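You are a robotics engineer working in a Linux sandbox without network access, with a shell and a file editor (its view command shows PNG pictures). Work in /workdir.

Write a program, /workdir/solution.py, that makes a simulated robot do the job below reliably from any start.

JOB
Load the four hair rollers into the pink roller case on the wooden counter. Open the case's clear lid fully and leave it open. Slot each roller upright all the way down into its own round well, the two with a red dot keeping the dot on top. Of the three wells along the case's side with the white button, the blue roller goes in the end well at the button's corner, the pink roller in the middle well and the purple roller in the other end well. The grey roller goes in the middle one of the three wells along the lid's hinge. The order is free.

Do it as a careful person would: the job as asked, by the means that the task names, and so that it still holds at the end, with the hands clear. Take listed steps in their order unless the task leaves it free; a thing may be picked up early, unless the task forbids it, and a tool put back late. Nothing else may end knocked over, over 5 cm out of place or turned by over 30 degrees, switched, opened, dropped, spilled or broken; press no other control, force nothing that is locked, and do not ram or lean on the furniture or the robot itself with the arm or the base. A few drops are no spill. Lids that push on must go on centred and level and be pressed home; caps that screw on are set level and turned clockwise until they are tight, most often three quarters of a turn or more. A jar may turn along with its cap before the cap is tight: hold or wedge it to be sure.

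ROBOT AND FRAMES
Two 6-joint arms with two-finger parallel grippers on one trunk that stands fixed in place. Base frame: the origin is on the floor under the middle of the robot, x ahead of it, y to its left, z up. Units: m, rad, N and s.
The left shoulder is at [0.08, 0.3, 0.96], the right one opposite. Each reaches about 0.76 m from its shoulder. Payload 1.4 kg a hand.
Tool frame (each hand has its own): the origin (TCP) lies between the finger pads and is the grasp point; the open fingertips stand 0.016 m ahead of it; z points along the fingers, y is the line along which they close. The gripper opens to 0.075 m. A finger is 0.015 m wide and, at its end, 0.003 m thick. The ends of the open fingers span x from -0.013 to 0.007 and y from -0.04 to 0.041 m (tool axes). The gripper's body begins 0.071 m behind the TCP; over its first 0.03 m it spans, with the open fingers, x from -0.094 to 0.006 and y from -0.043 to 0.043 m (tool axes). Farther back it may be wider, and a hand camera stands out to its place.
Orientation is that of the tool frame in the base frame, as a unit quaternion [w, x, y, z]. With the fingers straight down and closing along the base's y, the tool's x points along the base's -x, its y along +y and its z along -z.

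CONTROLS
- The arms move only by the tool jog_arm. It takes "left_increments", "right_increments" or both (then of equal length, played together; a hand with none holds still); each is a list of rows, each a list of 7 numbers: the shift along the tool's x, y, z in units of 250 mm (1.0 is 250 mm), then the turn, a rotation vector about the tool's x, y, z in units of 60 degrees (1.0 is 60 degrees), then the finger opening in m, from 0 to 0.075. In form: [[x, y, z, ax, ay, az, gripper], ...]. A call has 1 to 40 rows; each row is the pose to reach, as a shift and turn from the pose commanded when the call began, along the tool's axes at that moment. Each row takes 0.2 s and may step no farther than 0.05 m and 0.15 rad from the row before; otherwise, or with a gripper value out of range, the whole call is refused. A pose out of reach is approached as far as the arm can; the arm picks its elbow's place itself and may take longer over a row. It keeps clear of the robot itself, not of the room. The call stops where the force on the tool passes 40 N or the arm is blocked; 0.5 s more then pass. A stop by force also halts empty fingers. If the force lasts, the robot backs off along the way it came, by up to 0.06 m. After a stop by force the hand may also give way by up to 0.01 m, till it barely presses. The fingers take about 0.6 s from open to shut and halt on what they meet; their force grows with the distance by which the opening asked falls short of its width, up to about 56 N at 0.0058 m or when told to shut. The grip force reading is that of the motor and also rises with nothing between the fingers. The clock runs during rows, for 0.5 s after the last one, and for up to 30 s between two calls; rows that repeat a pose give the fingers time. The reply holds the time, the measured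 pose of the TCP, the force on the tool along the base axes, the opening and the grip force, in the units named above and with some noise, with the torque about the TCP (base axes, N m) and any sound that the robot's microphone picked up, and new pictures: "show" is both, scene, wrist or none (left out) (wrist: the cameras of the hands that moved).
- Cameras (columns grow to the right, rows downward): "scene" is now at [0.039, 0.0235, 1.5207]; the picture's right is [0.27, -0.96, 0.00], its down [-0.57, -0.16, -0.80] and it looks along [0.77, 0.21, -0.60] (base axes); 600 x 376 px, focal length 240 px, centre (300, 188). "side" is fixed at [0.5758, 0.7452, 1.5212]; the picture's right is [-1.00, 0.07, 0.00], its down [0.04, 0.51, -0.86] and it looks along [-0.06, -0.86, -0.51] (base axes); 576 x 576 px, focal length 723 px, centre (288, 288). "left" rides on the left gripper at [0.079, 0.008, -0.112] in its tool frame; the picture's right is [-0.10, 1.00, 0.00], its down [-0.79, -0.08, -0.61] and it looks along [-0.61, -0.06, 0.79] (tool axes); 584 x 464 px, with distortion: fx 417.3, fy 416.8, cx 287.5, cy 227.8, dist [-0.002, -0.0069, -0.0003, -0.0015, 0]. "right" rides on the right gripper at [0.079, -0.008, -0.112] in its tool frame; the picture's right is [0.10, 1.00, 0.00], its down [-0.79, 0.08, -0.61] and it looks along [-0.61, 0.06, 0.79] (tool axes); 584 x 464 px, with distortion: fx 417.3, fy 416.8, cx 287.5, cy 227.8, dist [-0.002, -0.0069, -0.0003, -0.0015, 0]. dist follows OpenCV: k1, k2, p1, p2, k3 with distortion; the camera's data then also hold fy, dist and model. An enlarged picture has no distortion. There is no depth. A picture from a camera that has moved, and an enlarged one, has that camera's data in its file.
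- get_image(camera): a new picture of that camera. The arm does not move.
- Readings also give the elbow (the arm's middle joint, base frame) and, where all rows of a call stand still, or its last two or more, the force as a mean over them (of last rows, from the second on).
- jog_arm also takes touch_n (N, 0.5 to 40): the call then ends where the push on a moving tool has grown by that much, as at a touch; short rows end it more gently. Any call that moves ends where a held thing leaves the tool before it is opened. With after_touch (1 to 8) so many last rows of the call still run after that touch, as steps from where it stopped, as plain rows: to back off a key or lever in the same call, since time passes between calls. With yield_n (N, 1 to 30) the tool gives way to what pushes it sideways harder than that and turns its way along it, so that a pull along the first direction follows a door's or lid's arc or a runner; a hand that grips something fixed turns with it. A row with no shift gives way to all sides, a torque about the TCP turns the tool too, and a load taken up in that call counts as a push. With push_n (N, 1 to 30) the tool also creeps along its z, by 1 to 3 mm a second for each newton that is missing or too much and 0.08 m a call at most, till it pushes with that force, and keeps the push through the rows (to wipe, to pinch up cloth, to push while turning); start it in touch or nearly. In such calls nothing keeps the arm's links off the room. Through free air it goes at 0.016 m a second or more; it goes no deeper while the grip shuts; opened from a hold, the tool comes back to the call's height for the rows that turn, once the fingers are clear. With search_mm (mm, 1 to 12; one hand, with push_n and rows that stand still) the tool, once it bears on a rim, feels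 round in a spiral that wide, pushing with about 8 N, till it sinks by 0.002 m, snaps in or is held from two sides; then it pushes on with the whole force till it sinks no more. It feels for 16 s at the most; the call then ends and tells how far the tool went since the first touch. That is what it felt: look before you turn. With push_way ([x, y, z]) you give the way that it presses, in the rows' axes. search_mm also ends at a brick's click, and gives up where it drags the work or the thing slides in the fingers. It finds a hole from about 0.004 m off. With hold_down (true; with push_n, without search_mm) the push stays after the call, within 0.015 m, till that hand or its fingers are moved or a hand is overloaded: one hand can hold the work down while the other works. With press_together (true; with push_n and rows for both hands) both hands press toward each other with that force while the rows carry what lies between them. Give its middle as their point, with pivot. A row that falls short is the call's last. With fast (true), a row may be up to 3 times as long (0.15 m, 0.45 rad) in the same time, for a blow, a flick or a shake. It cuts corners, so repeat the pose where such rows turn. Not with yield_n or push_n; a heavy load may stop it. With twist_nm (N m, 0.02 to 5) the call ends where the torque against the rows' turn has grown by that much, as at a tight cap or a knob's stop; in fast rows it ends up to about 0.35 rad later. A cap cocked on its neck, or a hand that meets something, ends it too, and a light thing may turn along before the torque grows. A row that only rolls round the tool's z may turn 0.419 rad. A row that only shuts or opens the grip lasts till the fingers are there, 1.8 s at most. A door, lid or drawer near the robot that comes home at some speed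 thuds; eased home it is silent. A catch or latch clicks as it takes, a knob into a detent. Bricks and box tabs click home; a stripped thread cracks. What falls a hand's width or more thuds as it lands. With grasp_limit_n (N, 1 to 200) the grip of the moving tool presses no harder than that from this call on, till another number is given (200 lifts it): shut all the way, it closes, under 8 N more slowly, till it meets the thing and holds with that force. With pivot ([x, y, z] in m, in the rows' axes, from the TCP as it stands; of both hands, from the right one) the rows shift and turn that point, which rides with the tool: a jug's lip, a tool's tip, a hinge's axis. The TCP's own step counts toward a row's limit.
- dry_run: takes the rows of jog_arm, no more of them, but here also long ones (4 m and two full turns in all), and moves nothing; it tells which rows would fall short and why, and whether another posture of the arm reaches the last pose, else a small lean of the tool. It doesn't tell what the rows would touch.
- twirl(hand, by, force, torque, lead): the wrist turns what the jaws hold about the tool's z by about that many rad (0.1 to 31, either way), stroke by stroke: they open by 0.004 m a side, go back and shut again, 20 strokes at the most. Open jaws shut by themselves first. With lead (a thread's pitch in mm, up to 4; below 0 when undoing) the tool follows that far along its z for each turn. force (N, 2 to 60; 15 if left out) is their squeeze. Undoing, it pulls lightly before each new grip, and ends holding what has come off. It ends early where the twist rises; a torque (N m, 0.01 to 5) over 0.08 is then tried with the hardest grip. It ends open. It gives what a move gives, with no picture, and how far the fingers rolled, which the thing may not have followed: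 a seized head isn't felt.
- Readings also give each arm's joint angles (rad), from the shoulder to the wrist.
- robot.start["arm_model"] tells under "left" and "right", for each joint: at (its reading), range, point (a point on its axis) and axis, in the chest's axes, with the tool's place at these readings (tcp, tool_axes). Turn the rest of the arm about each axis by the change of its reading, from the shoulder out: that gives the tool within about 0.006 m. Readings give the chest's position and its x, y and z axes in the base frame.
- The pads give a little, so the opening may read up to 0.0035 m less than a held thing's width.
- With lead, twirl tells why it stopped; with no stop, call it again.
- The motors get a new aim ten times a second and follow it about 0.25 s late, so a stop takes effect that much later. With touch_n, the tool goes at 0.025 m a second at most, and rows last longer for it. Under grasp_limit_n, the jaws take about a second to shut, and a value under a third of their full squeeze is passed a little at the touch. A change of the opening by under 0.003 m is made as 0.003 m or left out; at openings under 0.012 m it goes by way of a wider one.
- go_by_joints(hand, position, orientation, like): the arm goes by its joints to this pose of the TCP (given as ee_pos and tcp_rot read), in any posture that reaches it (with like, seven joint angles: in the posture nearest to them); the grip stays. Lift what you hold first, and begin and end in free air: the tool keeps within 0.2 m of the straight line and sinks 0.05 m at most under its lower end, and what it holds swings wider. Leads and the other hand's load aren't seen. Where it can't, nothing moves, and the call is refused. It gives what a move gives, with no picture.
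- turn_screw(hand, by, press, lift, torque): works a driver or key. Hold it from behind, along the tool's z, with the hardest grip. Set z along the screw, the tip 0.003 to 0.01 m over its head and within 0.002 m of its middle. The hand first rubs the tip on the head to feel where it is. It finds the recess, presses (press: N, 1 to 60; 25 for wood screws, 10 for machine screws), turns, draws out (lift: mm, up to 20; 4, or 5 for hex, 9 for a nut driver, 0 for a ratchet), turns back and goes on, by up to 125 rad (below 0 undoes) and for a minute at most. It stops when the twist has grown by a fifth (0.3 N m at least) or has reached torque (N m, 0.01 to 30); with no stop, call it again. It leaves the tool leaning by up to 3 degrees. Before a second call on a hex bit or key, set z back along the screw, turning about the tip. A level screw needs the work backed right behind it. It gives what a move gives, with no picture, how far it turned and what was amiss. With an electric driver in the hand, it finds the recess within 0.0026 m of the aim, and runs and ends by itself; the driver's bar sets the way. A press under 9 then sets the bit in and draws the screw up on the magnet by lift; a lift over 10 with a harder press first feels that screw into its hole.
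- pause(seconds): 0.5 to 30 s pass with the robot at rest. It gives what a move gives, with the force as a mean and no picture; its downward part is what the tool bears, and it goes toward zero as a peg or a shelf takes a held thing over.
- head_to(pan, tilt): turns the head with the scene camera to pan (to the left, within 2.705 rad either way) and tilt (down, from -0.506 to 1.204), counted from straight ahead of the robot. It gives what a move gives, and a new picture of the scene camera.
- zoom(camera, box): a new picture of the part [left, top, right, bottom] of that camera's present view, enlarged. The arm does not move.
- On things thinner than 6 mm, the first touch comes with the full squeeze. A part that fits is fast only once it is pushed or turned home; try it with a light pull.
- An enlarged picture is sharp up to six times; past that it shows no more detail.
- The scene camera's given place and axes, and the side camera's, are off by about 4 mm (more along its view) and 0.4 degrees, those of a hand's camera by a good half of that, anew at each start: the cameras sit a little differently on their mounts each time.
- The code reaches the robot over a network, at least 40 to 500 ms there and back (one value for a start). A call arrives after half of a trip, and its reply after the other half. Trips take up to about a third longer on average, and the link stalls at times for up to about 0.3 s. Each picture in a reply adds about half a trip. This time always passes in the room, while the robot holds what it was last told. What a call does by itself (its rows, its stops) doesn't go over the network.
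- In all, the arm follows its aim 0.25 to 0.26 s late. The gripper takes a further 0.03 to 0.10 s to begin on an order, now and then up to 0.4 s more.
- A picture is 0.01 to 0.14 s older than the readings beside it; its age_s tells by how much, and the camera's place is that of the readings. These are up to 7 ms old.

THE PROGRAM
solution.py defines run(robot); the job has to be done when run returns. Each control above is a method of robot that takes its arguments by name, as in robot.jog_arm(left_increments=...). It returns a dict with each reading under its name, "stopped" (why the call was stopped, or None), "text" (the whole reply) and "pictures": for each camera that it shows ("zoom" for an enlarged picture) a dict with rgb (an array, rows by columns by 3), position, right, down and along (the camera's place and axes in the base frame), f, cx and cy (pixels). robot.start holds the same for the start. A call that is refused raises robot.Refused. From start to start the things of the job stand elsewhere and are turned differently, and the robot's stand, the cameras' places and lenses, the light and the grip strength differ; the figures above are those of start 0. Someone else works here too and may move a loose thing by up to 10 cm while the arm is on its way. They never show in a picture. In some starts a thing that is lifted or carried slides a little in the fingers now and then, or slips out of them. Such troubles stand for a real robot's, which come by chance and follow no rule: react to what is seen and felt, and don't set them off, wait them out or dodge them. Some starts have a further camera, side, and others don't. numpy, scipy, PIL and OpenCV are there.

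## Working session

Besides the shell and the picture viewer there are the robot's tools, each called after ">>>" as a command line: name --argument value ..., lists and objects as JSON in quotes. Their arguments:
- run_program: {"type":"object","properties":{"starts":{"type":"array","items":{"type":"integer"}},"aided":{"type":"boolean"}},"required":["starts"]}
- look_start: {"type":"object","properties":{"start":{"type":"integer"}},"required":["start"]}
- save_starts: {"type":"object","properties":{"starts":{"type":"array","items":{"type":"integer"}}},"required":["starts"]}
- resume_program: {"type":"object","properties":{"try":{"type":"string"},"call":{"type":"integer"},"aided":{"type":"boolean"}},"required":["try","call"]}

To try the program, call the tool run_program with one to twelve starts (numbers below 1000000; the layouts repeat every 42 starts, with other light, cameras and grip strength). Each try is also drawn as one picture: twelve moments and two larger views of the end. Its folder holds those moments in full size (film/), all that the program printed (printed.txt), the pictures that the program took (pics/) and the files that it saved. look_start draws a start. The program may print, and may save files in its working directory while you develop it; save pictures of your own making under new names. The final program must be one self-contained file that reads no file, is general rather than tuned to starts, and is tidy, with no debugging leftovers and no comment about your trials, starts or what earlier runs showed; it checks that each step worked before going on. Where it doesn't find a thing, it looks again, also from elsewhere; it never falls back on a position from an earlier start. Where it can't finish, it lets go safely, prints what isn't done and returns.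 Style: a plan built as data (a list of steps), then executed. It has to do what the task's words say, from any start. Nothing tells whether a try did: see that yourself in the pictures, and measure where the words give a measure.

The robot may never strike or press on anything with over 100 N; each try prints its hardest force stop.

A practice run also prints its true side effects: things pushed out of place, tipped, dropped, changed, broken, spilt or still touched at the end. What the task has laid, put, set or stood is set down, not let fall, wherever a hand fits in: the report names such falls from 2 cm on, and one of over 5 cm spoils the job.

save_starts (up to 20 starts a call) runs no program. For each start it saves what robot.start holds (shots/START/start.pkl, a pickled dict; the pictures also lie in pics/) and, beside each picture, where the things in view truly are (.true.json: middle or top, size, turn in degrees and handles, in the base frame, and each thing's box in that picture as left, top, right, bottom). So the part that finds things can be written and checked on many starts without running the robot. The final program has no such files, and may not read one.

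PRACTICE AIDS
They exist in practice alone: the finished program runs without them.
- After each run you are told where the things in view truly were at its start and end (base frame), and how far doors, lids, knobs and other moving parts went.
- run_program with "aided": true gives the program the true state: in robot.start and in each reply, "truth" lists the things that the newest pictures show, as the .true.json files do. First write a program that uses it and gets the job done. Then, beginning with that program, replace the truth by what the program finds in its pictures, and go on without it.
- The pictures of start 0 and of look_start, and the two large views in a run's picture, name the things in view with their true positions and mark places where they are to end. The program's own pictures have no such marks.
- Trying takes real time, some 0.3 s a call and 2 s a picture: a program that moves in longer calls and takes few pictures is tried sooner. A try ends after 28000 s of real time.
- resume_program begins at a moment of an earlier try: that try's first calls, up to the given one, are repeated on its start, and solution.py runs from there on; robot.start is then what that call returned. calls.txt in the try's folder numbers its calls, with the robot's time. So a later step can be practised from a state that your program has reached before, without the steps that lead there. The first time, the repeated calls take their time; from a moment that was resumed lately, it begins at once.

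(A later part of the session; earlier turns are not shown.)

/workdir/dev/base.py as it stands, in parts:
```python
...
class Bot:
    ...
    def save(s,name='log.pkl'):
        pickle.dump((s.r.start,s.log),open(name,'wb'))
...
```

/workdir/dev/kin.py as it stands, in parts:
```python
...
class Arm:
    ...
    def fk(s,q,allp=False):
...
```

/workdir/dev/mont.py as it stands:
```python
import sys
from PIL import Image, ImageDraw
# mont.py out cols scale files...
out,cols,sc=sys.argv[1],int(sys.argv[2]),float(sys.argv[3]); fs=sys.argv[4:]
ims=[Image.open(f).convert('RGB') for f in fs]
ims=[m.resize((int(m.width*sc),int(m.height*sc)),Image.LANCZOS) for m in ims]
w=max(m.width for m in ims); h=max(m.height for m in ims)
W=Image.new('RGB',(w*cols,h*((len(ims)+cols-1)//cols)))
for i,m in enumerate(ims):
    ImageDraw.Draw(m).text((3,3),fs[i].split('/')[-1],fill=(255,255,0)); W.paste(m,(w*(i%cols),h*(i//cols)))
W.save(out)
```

View /workdir/view/a.png

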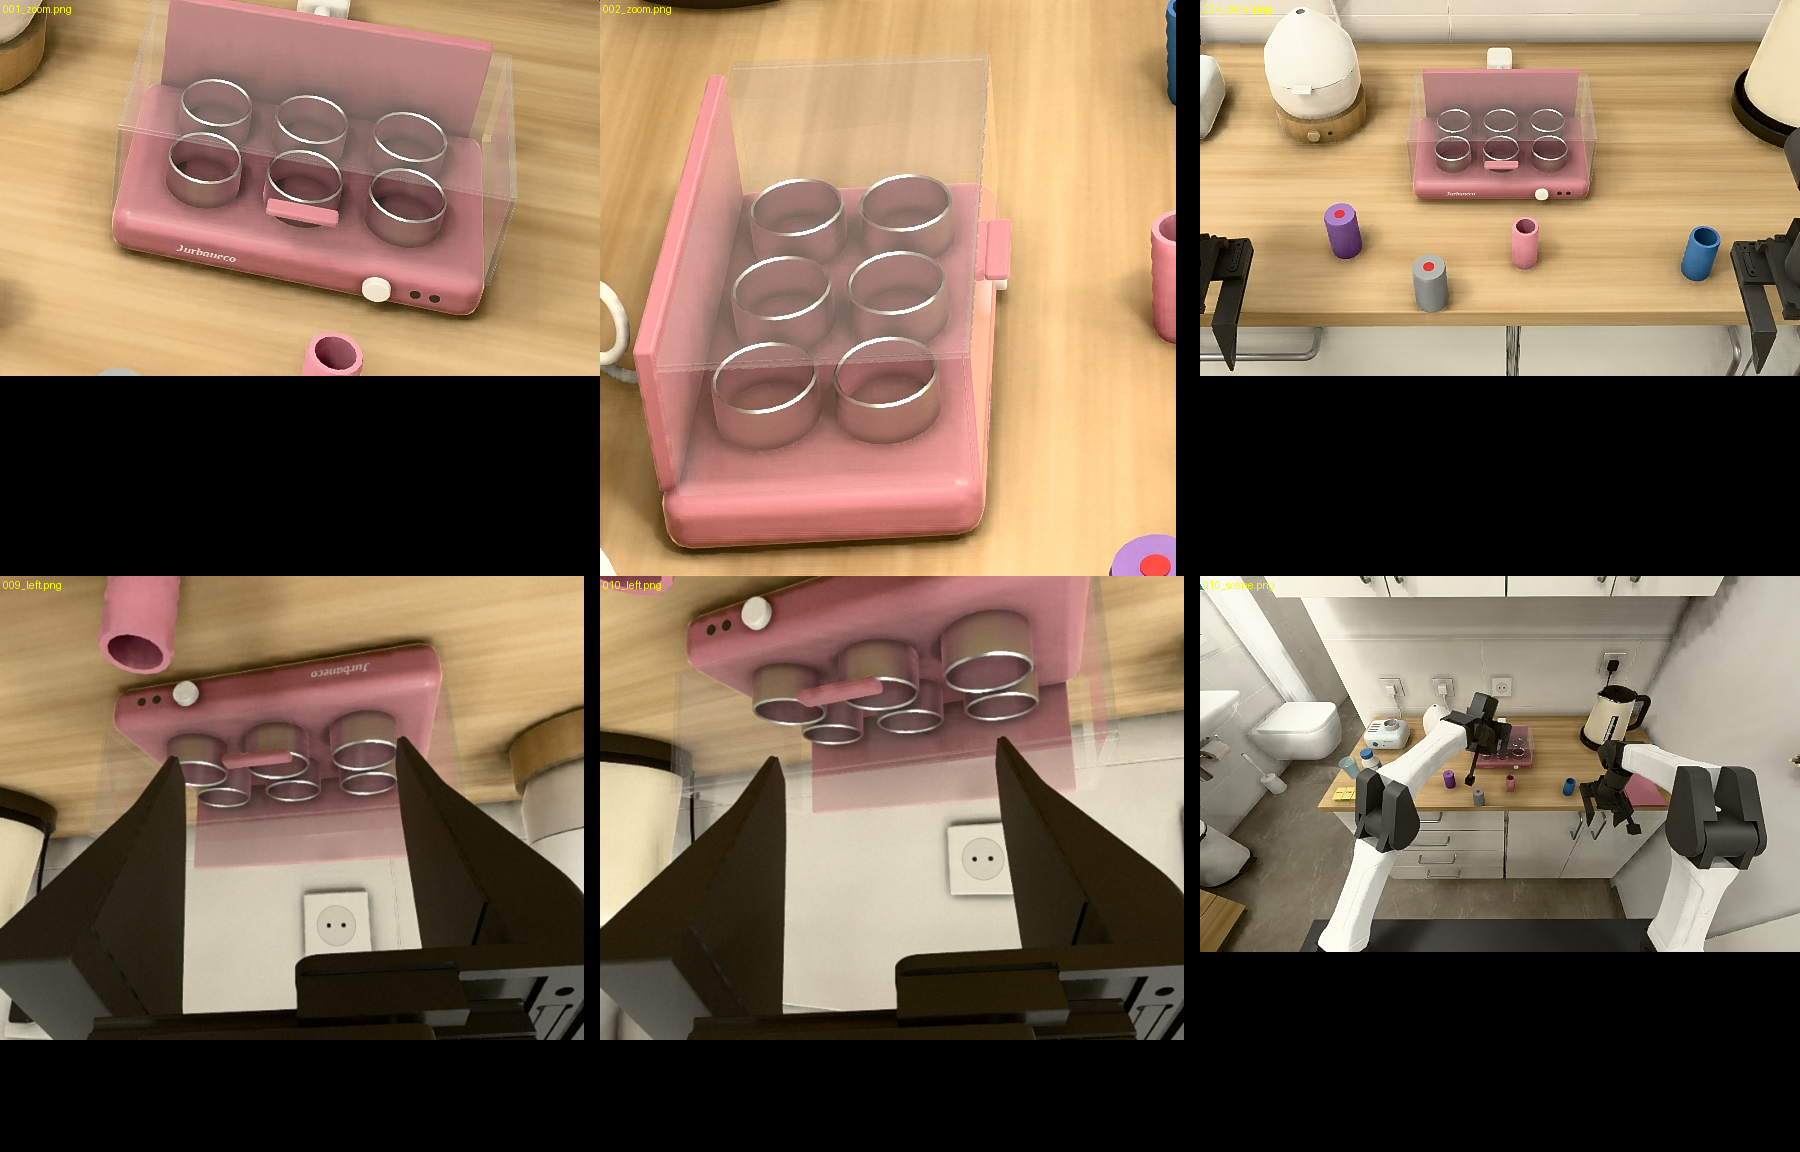

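```bash
cd /workdir; P=runs/003_start0/pics; python3 - <<'E'
from PIL import Image
P='runs/003_start0/pics/'
a=Image.open(P+'001_zoom.png').crop((90,0,540,340)).resize((1350,1020),Image.LANCZOS); a.save('view/a.png')
a=Image.open(P+'002_zoom.png').crop((20,40,440,560)).resize((1050,1300),Image.LANCZOS); a.save('view/b.png')
E
```

```text
(no output)
```

View /workdir/view/a.png

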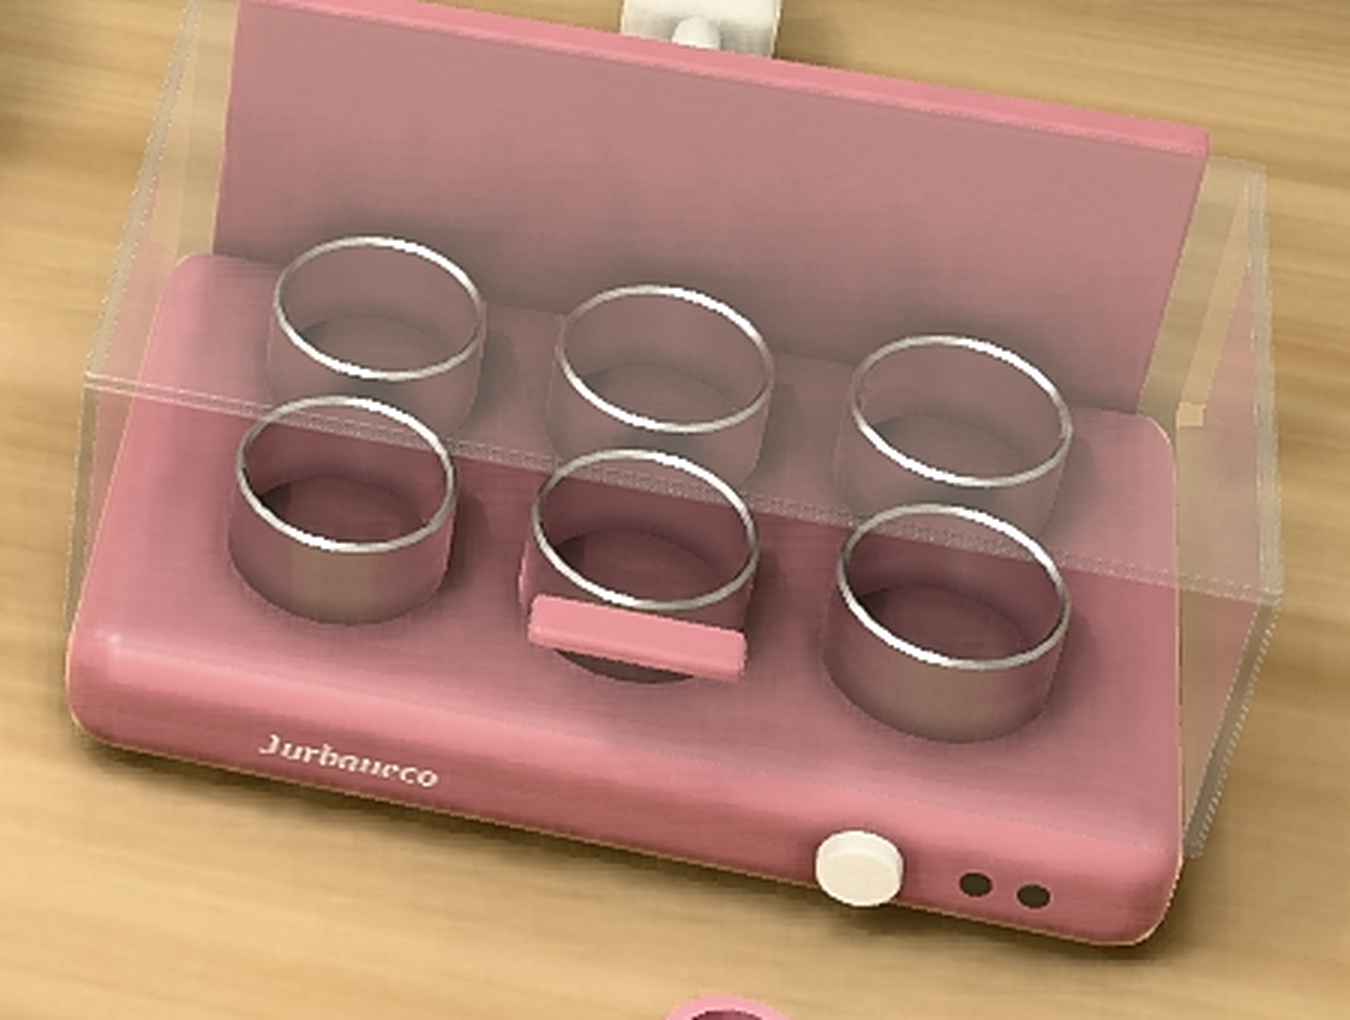

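View /workdir/view/b.png

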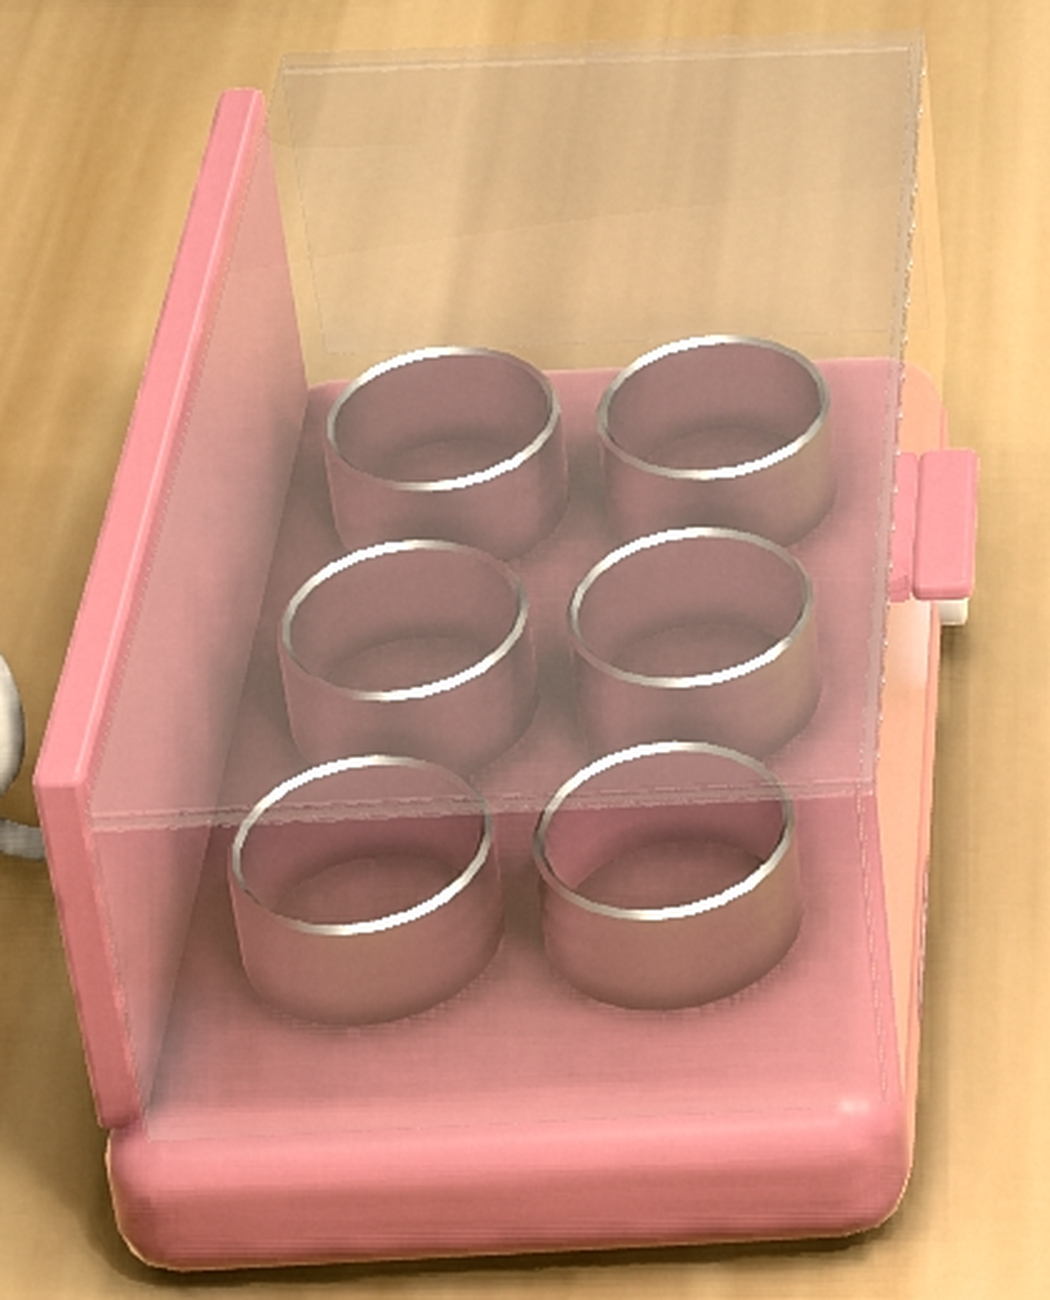

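```bash
cd /workdir; python3 - <<'E'
import json,numpy as np
np.set_printoptions(precision=4,suppress=True)
P='runs/003_start0/pics/'
c1=json.load(open(P+'001_zoom.json')); c2=json.load(open(P+'002_zoom.json'))
def ray(c,u,v):
    d=np.array(c['along'])+np.array(c['right'])*(u-c['cx'])/c['f']+np.array(c['down'])*(v-c['cy'])/c['f']; return np.array(c['position']),d/np.linalg.norm(d)
def tri(a,b):
    r=[ray(c1,a[0]/3+90,a[1]/3),ray(c2,b[0]/2.5+20,b[1]/2.5+40)]
    A=sum(np.eye(3)-np.outer(d,d) for o,d in r); B=sum((np.eye(3)-np.outer(d,d))@o for o,d in r)
    X=np.linalg.solve(A,B); return X, np.linalg.norm(np.cross(X-r[0][0],r[0][1]))
for n,a,b in [('BL',(380,308),(362,845)),('BM',(665,358),(403,620)),('BR',(961,411),(443,418)),('FL',(347,473),(665,830)),('FM',(646,529),(690,607)),('FR',(954,586),(713,407)),
 ('tabBL',(538,597),(914,588)),('tabBR',(745,633),(921,451)),('tabFL',(530,628),(971,586)),('tabFR',(741,666),(978,450)),('lidFL',(85,374),(875,792)),('lidFR',(1282,592),(923,35)),('lidBR',(1262,165),(283,58)),('wallRF',(1205,152),(263,90)),('wallRB',(1208,130),(222,90)),('lidFRb',(1195,857),(945,325))]:
    print(n,*tri(a,b))
E
```

```text
BL [0.7389 0.0513 0.905 ] 0.0003689610497714175
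BM [ 0.7391 -0.0084  0.9052] 0.0002821576475311393
BR [ 0.739  -0.0687  0.9052] 0.00040665491834307736
FL [0.687  0.0513 0.9051] 0.00040273873193821976
FM [ 0.6873 -0.0087  0.905 ] 0.0003429439506819349
FR [ 0.6875 -0.0687  0.905 ] 0.0003847290987313934
tabBL [0.6445 0.0106 0.9228] 0.0003395426954474417
tabBR [ 0.6447 -0.0281  0.9235] 0.0003792181301852993
tabFL [0.6345 0.0114 0.9237] 0.0007205707349850235
tabFR [ 0.6346 -0.0276  0.9241] 0.000962491800614609
lidFL [0.6455 0.1014 0.9563] 0.0012298514454273737
lidFR [ 0.6459 -0.1177  0.9572] 0.0009235645686365521
lidBR [ 0.7698 -0.1177  0.9574] 0.000577552744868525
wallRF [ 0.772  -0.1069  0.957 ] 0.00028753786578341234
wallRB [ 0.78   -0.1077  0.9568] 0.00020381158909812052
lidFRb [ 0.6459 -0.1176  0.8863] 0.0005608221853563586
```

```bash
cd /workdir; cat > dev/rims0.py <<'E'
import numpy as np, cv2
from scipy.spatial.transform import Rotation as Rot
from scipy.optimize import least_squares
from scipy.ndimage import map_coordinates
def cam_RT(c): return np.array([c['right'],c['down'],c['along']]).T, np.array(c['position'],float)
def project(c,R,t,P):
    X=(P-t)@R; x=X[...,0]/X[...,2]; y=X[...,1]/X[...,2]
    if 'dist' in c:
        k1,k2,p1,p2,k3=c['dist']; r2=x*x+y*y; g=1+k1*r2+k2*r2*r2+k3*r2**3
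        x,y=x*g+2*p1*x*y+p2*(r2+2*x*x), y*g+p1*(r2+2*y*y)+2*p2*x*y
    return np.stack([c['cx']+c['f']*x,c['cy']+c.get('fy',c['f'])*y],-1)
def rim_model(y0,r=0.0215,z=0.907,n=48):
    a=np.arange(n)*2*np.pi/n; P=[];T=[]
    for x in (0.684,0.736):
        for y in (-0.06,0,0.06):
            P.append(np.c_[x+r*np.cos(a),y0+y+r*np.sin(a),np.full(n,z)]); T.append(np.c_[-np.sin(a),np.cos(a),0*a])
    return np.vstack(P),np.vstack(T)
def ridge(rgb,w):
    g=rgb[...,1].astype(np.float32)
    g=np.log(g+20)
    return cv2.GaussianBlur(g,(0,0),max(0.6,w*0.35))-cv2.GaussianBlur(g,(0,0),max(1.8,w*1.2))
def fit_rims(c,P,T,R=None,t=None,rng=60,sig=(0.01,0.1),verbose=False):
    R0,t0=cam_RT(c)
    if R is None: R,t=R0,t0
    dist=np.linalg.norm(P.mean(0)-t); w=0.0018*c['f']/dist
    rg=ridge(c['rgb'],w); H,W=rg.shape
    sc=np.clip(rg,0,0.08); sc=cv2.GaussianBlur(sc,(0,0),1.5); sc-=cv2.GaussianBlur(sc,(0,0),8)
    best=(-1e9,)
    pad=cv2.copyMakeBorder(sc,rng,rng,rng,rng,cv2.BORDER_CONSTANT,value=0)
    for roll in np.radians(np.arange(-6,6.1,1.5)):
      for s in (-0.012,-0.006,0,0.006,0.012):
        R1=R@Rot.from_rotvec([0,0,roll]).as_matrix(); t1=t+s*R[:,2]
        uv=project(c,R1,t1,P); ok=(uv[:,0]>0)&(uv[:,0]<W-1)&(uv[:,1]>0)&(uv[:,1]<H-1)
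        tm=np.zeros((H,W),np.float32); ij=np.round(uv[ok]).astype(int); np.add.at(tm,(ij[:,1],ij[:,0]),1)
        m=cv2.matchTemplate(pad,tm,cv2.TM_CCORR); _,v,_,loc=cv2.minMaxLoc(m)
        if v>best[0]: best=(v,uv[ok]+np.array(loc)-rng,ok)
    def pose(x): return Rot.from_rotvec(x[3:]).as_matrix()@R, t+x[:3]
    pri=lambda x: np.r_[x[:3]/sig[0],x[3:]/sig[1]]
    x=least_squares(lambda x: np.r_[(project(c,*pose(x),P[best[2]])-best[1]).ravel()/5,pri(x)],np.zeros(6)).x
    for k in (6,4,3,2,2):
        uv=project(c,*pose(x),P); tv=project(c,*pose(x),P+1e-4*T)-uv; tv/=np.linalg.norm(tv,axis=1)[:,None]; nv=np.c_[-tv[:,1],tv[:,0]]
        s=np.arange(-k,k+.01,0.25); Q=uv[:,None]+s[None,:,None]*nv[:,None]
        v=map_coordinates(rg,[Q[...,1],Q[...,0]],order=3,cval=0)
        i=v.argmax(1); vm=v.max(1); ok=(i>0)&(i<len(s)-1)&(vm>0.02)
        wt=np.sqrt(np.clip(vm[ok]/0.1,0,1)); tg=uv[ok]+s[i[ok],None]*nv[ok]
        r=least_squares(lambda x: np.r_[wt*((project(c,*pose(x),P[ok])-tg)*nv[ok]).sum(1)/0.5,pri(x)],x,loss='cauchy'); x=r.x
    res=((project(c,*pose(x),P[ok])-tg)*nv[ok]).sum(1)
    return *pose(x), int((abs(res)<0.8).sum()), float(np.median(abs(res)))
def draw(c,R,t,P,name,sc=2):
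    im=cv2.resize(c['rgb'][...,::-1],None,fx=sc,fy=sc,interpolation=cv2.INTER_CUBIC)
    for u,v in project(c,R,t,P): cv2.circle(im,(int(round((u+.5)*sc-.5)),int(round((v+.5)*sc-.5))),1,(0,255,0),-1)
    cv2.imwrite(name,im)
E
cat > dev/t2.py <<'E'
import sys,pickle; sys.path.insert(0,'dev')
from rims0 import *; from kin import *
np.set_printoptions(precision=2,suppress=True)
st,log=pickle.load(open('runs/003_start0/log.pkl','rb'))
A={h:Arm(st,h) for h in ('left','right')}
def qR(q): return Rot.from_quat([q[1],q[2],q[3],q[0]]).as_matrix()
for i,(n,k,o) in enumerate(log):
    if n=='jog_arm':
        h='left' if 'left_increments' in k else 'right'
        p,R=A[h].fk(o[h+'_joint angles']); print(i+1,'fk err',(p-o[h+'_ee_pos'])*1000,np.degrees(Rot.from_matrix(R@qR(o[h+'_tcp_rot']).T).as_rotvec()))
for r in (0.0205,0.0210,0.0215,0.022):
  P,T=rim_model(-0.01,r)
  for i,cam in ((0,'zoom'),(1,'zoom'),(8,'left'),(9,'left')):
    o=log[i][2]; c=o['pictures'][cam]; R0,t0=cam_RT(c)
    R,t,n,m=fit_rims(c,P,T,sig=(0.004,0.007) if cam=='zoom' else (0.01,0.1))
    s=f'{r} {i} n {n} med {m:.2f} dcam {(t-t0)*1000} drot {np.degrees(Rot.from_matrix(R@R0.T).as_rotvec())}'
    if cam=='left':
        tcp=np.array(o['left_ee_pos']); s+=f' dtcp {(R@R0.T@(tcp-t0)+t-tcp)*1000}'
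    print(s); draw(c,R,t,P,f'view/r{i}.png')
E
python3 dev/t2.py; python3 dev/mont.py view/a.png 2 0.75 view/r8.png view/r9.png
```

```text
5 fk err [-0.34 -0.43 -0.02] [ 0.02  0.02 -0.07]
6 fk err [0.16 0.06 0.29] [ 0.09 -0.01  0.04]
7 fk err [-0.18  0.03 -0.1 ] [-0.05 -0.05  0.07]
8 fk err [-0.11  0.08  0.1 ] [-0.1  -0.04  0.05]
9 fk err [-0.49 -0.7   0.46] [-0.03 -0.07 -0.09]
10 fk err [-0.44 -0.54 -0.39] [-0.09  0.06 -0.02]
11 fk err [-0.11 -0.21  0.09] [-0.06 -0.03 -0.03]
12 fk err [ 0.21 -0.26 -0.06] [-0.08 -0.03  0.11]
13 fk err [-0.24 -0.08  0.56] [-0.    0.07  0.12]
14 fk err [ 0.14 -0.84 -0.22] [-0.01  0.1  -0.09]
0.0205 0 n 153 med 0.74 dcam [ 8.08  2.2  -4.31] drot [-0.06  0.22 -0.31]
0.0205 1 n 118 med 0.75 dcam [  4.83 -12.54 -17.47] drot [-0.47  0.23 -0.16]
0.0205 8 n 191 med 0.29 dcam [ 8.24  2.99 -0.84] drot [-0.73  4.38  2.24] dtcp [  5.99   7.39 -10.22]
0.0205 9 n 192 med 0.49 dcam [11.35  2.57 -8.53] drot [-1.22  4.35  1.07] dtcp [ 10.91   4.56 -17.09]
0.021 0 n 244 med 0.49 dcam [ 1.5  -0.84 -0.25] drot [ 0.06  0.13 -0.14]
0.021 1 n 189 med 0.46 dcam [ 2.4  -5.25 -4.7 ] drot [-0.17  0.26 -0.11]
0.021 8 n 232 med 0.25 dcam [ 8.07  5.24 -1.92] drot [-0.87  4.18  1.97] dtcp [  5.86   8.93 -10.79]
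0.021 9 n 229 med 0.25 dcam [ 8.76  3.2  -7.25] drot [-1.18  4.4   1.05] dtcp [  8.29   5.16 -15.94]
0.0215 0 n 278 med 0.25 dcam [-4.52 -1.99 -0.91] drot [ 0.11 -0.16 -0.08]
0.0215 1 n 235 med 0.25 dcam [-0.56 -0.7   4.92] drot [ 0.11  0.18 -0.06]
0.0215 8 n 240 med 0.02 dcam [ 7.39  4.9  -3.09] drot [-0.86  3.93  2.06] dtcp [  5.43   8.81 -11.41]
0.0215 9 n 248 med 0.24 dcam [ 7.1   3.08 -6.97] drot [-1.15  4.32  1.17] dtcp [  6.77   5.32 -15.51]
0.022 0 n 223 med 0.50 dcam [-11.89  -0.64  -2.99] drot [ 0.06 -0.56 -0.13]
0.022 1 n 146 med 0.56 dcam [-7.29  1.48 10.88] drot [ 0.34 -0.22  0.07]
0.022 8 n 229 med 0.27 dcam [ 6.53  4.79 -4.37] drot [-0.86  3.65  2.12] dtcp [  4.84   8.84 -12.09]
0.022 9 n 234 med 0.28 dcam [ 5.77  2.66 -7.44] drot [-1.11  4.12  1.36] dtcp [  5.68   5.33 -15.6 ]
```

View /workdir/view/a.png

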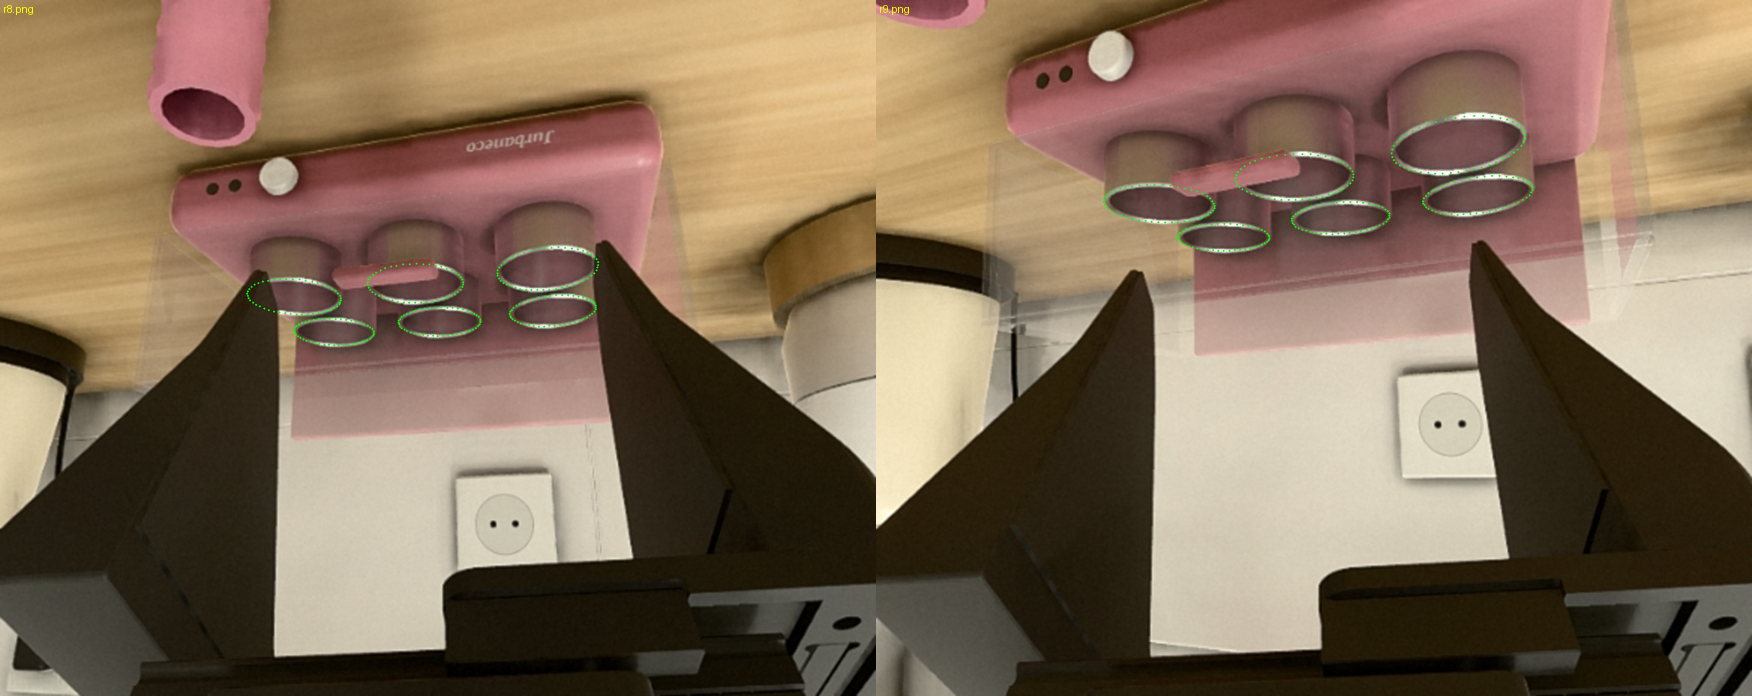

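```bash
cd /workdir; cat > dev/kin.py <<'E'
import numpy as np
from scipy.spatial.transform import Rotation as Rot
from scipy.optimize import least_squares
UP=np.array([0,0,1.])
def unit(v): return v/np.linalg.norm(v,axis=-1,keepdims=True)
def turn(v): return Rot.from_rotvec(v).as_matrix()
def tool(az,pitch,roll=0):
    return Rot.from_euler('ZYZ',[az,-pitch,0],degrees=True).as_matrix()@np.diag([-1.,1,-1])@turn([0,0,np.radians(roll)])
class Arm:
    def __init__(s, start, hand):
        m=start['arm_model'][hand]; k=[0,1,3,4,5,6]; s.k=k; chest=np.array(start['chest position'])
        s.at=np.array(m['at'])[k]; s.rng=np.array(m['range'])[k]; s.pt=np.array(m['point'])[k]+chest
        s.ax=unit(np.array(m['axis'])[k]); s.tcp=np.array(m['tcp'])+chest; s.R=Rot.from_matrix(np.array(m['tool_axes']).T).as_matrix()
        wrist=s.pt[5]+s.ax[5]*(np.cross(s.pt[4]-s.pt[5],s.ax[4])@np.cross(s.ax[5],s.ax[4]))
        s.wrist=s.R.T@(wrist-s.tcp)
        s.L=[np.linalg.norm(b-a) for a,b in ((s.pt[1],s.pt[2]),(s.pt[2],s.pt[3]),(s.pt[3],wrist))]
        s.r0=np.linalg.norm((s.pt[1]-s.pt[0])[:2])
        s.sign=np.array([np.sign(s.ax[0][2]),1,1,1,-np.sign(s.ax[4]@s.R[:,0]),np.sign(s.ax[5]@s.R[:,2])])
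        s.zero=s.at-s.sign*s.angles(s.tcp,s.R)[0]
    def angles(s,p,R):
        w=p+R@s.wrist-[s.pt[0][0],s.pt[0][1],s.pt[1][2]]
        az=np.arctan2(w[1],w[0]); u=np.array([np.cos(az),np.sin(az),0]); n=np.cross(UP,u)
        z=R[:,2]; e=np.arctan2(z[2],z@u)
        a=w@u-s.r0-s.L[2]*np.cos(e); b=w[2]-s.L[2]*np.sin(e); d=np.hypot(a,b)
        bend=np.arccos(np.clip((d*d-s.L[0]**2-s.L[1]**2)/(2*s.L[0]*s.L[1]),-1,1))
        e1=np.arctan2(b,a)+np.arctan2(s.L[1]*np.sin(bend),s.L[0]+s.L[1]*np.cos(bend))
        x0=unit(np.cross(n,z))
        return np.array([az,-e1,bend,e1-bend-e,np.arcsin(np.clip(z@n,-1,1)),np.arctan2(-R[:,1]@x0,R[:,0]@x0)]), s.L[0]+s.L[1]-d
    def ik(s,p,R):
        a,spare=s.angles(np.asarray(p,float),R); return s.zero+s.sign*a, spare
    def ok(s,p,R,m=0.08,sp=0.01):
        q,spare=s.ik(p,R); return spare>sp and min((q-s.rng[:,0]).min(),(s.rng[:,1]-q).min())>m
    def fk(s,q,allp=False):
        q=np.asarray(q,float)
        if len(q)==7: q=q[s.k]
        R=np.eye(3); t=np.zeros(3); pts=[]; axs=[]
        for i in range(6):
            Ri=turn(s.ax[i]*(q[i]-s.at[i]))
            pts.append(R@s.pt[i]+t); axs.append(R@s.ax[i])
            t=t+R@(s.pt[i]-Ri@s.pt[i]); R=R@Ri
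        if allp: return R@s.tcp+t, R@s.R, np.array(pts), np.array(axs)
        return R@s.tcp+t, R@s.R
E
cat > dev/t1.py <<'E'
import pickle,sys; sys.path.insert(0,'dev')
from kin import *
np.set_printoptions(precision=4,suppress=True)
st=pickle.load(open('shots/0/start.pkl','rb'))
for h in ('left','right'):
    a=Arm(st,h); print(a.wrist,a.L,a.sign,a.zero)
    for q in ([0.4,1.2,0.6,0.1,1.9,0.3],[-0.3,0.7,1.2,0.9,1.0,-1.3]):
        print(a.ik(*a.fk(q)))
E
python3 dev/t1.py
cat > dev/base.py <<'E'
import pickle, json
def quat_R(q): return Rot.from_quat([q[1],q[2],q[3],q[0]]).as_matrix()
class Bot:
    def __init__(s, robot):
        s.r=robot; s.last=robot.start; s.grip={'left':0.075,'right':0.075}; s.log=[]
        s.arm={h:Arm(robot.start,h) for h in s.grip}
        s.cmd={h:(np.array([0.4,y,0.89]),tool(0,0)) for h,y in (('left',0.3),('right',-0.3))}
    def call(s,name,**k):
        o=getattr(s.r,name)(**k)
        if 'left_ee_pos' in o or 'right_ee_pos' in o: s.last={**s.last,**o}
        s.log.append((name,k,o,dict(s.cmd)))
        return o
    def pose(s,h): return np.array(s.last[h+'_ee_pos']), quat_R(s.last[h+'_tcp_rot'])
    def path(s,h,poses,grip=None,step=0.04,astep=0.13,**k):
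        if grip is not None: s.grip[h]=grip
        p0,R0=s.cmd[h]; pa,Ra=p0,R0; rows=[]
        for p,R in poses:
            p=np.array(p,float); w=Rot.from_matrix(Ra.T@R).as_rotvec()
            n=int(max(1,np.ceil(np.linalg.norm(p-pa)/step),np.ceil(np.linalg.norm(w)/astep)))
            for i in range(1,n+1):
                rows.append([*(R0.T@(pa+(p-pa)*i/n-p0)/0.25),*(Rot.from_matrix(R0.T@Ra@turn(w*i/n)).as_rotvec()/np.radians(60)),s.grip[h]])
            pa,Ra=p,R
        s.cmd[h]=(p,R)
        o=s.call('jog_arm',**{h+'_increments':rows},**k)
        p1,R1=s.pose(h)
        extra=[l for l in o['text'].split('\n') if 'reach' in l or 'sound' in l or 'stop' in l or 'touch' in l]
        print(len(s.log),h[0],np.round(p,4),'err',np.round((p1-p)*1000,1),np.round(np.degrees(Rot.from_matrix(R1@R.T).as_rotvec()),1),'F',o[h+'_wrist_force'],'gap',o[h+'_finger_gap'],o['stopped'] or '',*extra)
        return o
    def move(s,h,p,R,grip=None,**k): return s.path(h,[(p,R)],grip,**k)
    def save(s,name='log.pkl'):
        pickle.dump((s.r.start,s.log),open(name,'wb'))
def proj(c,P):
    d=np.array(P)-c['position']; z=d@c['along']
    return np.array([c['cx']+c['f']*(d@c['right'])/z, c['cy']+c.get('fy',c['f'])*(d@c['down'])/z])
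def zoom_at(b,cam,c,P,w):
    u,v=proj(c,P); H,W=c['rgb'].shape[:2]; h=w*H/W
    u=np.clip(u,w/2,W-w/2); v=np.clip(v,h/2,H-h/2)
    return b.call('zoom',camera=cam,box=[int(u-w/2),int(v-h/2),int(u+w/2),int(v+h/2)])
def truth(o,name): return [t for t in o['truth'] if t['name']==name]
E
cat > dev/e2.py <<'E'
def run(robot):
    b=Bot(robot); st=robot.start
    y0=truth(st,'heated roller set lid')[0]['pivot'][1]
    if 'side' in st['pictures']:
        zoom_at(b,'side',st['pictures']['side'],np.array(st['right_ee_pos'])+[0,0,0.08],200)
    rng=np.random.default_rng(1)
    for h,sg in (('left',1),('right',-1)):
        b.move(h,(0.42,0.3*sg,0.96),tool(0,12))
        b.move(h,(0.48,0.2*sg,1.02),tool(-20*sg,35))
        n=0
        while n<16:
            p=np.array([rng.uniform(0.42,0.6),y0+sg*rng.uniform(-0.08,0.22),rng.uniform(0.985,1.06)])
            R=tool(rng.uniform(-60,60),rng.uniform(20,65),rng.uniform(-35,35))
            cam=p+R@[0.079,0,-0.112]; d=R.T@(np.array([0.71,y0,0.907])-cam)
            el=np.degrees(np.arctan2(-d[0],d[2])); lat=np.degrees(np.arctan2(d[1],np.hypot(d[0],d[2])))
            if not(17<el<36 and abs(lat)<9 and cam[2]>0.975 and b.arm[h].ok(p,R,0.15,0.02)): continue
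            n+=1
            b.move(h,p,R,show='wrist')
        p=np.array([0.58,y0+0.02*sg,1.0]); R=tool(-25*sg,46)
        b.move(h,p,R,show='wrist')
        for ax in range(3):
            for d in (4,8,12,8,4,0,-4,-8,0):
                b.move(h,p+np.eye(3)[ax]*d/1000,R,**({'show':'wrist'} if d in (12,-8) else {}))
        b.move(h,(0.48,0.2*sg,1.02),tool(-20*sg,35))
        b.move(h,(0.40,0.3*sg,0.96),tool(0,12))
    b.save()
E
cat dev/kin.py dev/base.py dev/e2.py > solution.py
```

```text
[-0.044   0.     -0.1663] [np.float64(0.2639465097325593), np.float64(0.25222422564059943), np.float64(0.0739879297705596)] [-1.  1.  1.  1.  1. -1.] [-0.      1.5707  0.2403 -0.2402  1.5708  0.0001]
(array([0.4   , 1.1998, 0.6002, 0.1   , 1.9   , 0.3   ]), np.float64(0.008328391143783698))
(array([-0.3   ,  0.7001,  1.1999,  0.9   ,  1.    , -1.2999]), np.float64(0.05824978648089757))
[-0.044   0.     -0.1663] [np.float64(0.2640375920205303), np.float64(0.2522031720656978), np.float64(0.07400693321723786)] [ 1.  1.  1.  1. -1.  1.] [ 0.0001  1.5706  0.2401 -0.24    1.5707 -0.    ]
(array([0.4, 1.2, 0.6, 0.1, 1.9, 0.3]), np.float64(0.008329608011565681))
(array([-0.3   ,  0.7   ,  1.2   ,  0.9001,  1.    , -1.3   ]), np.float64(0.058285285944771115))
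```

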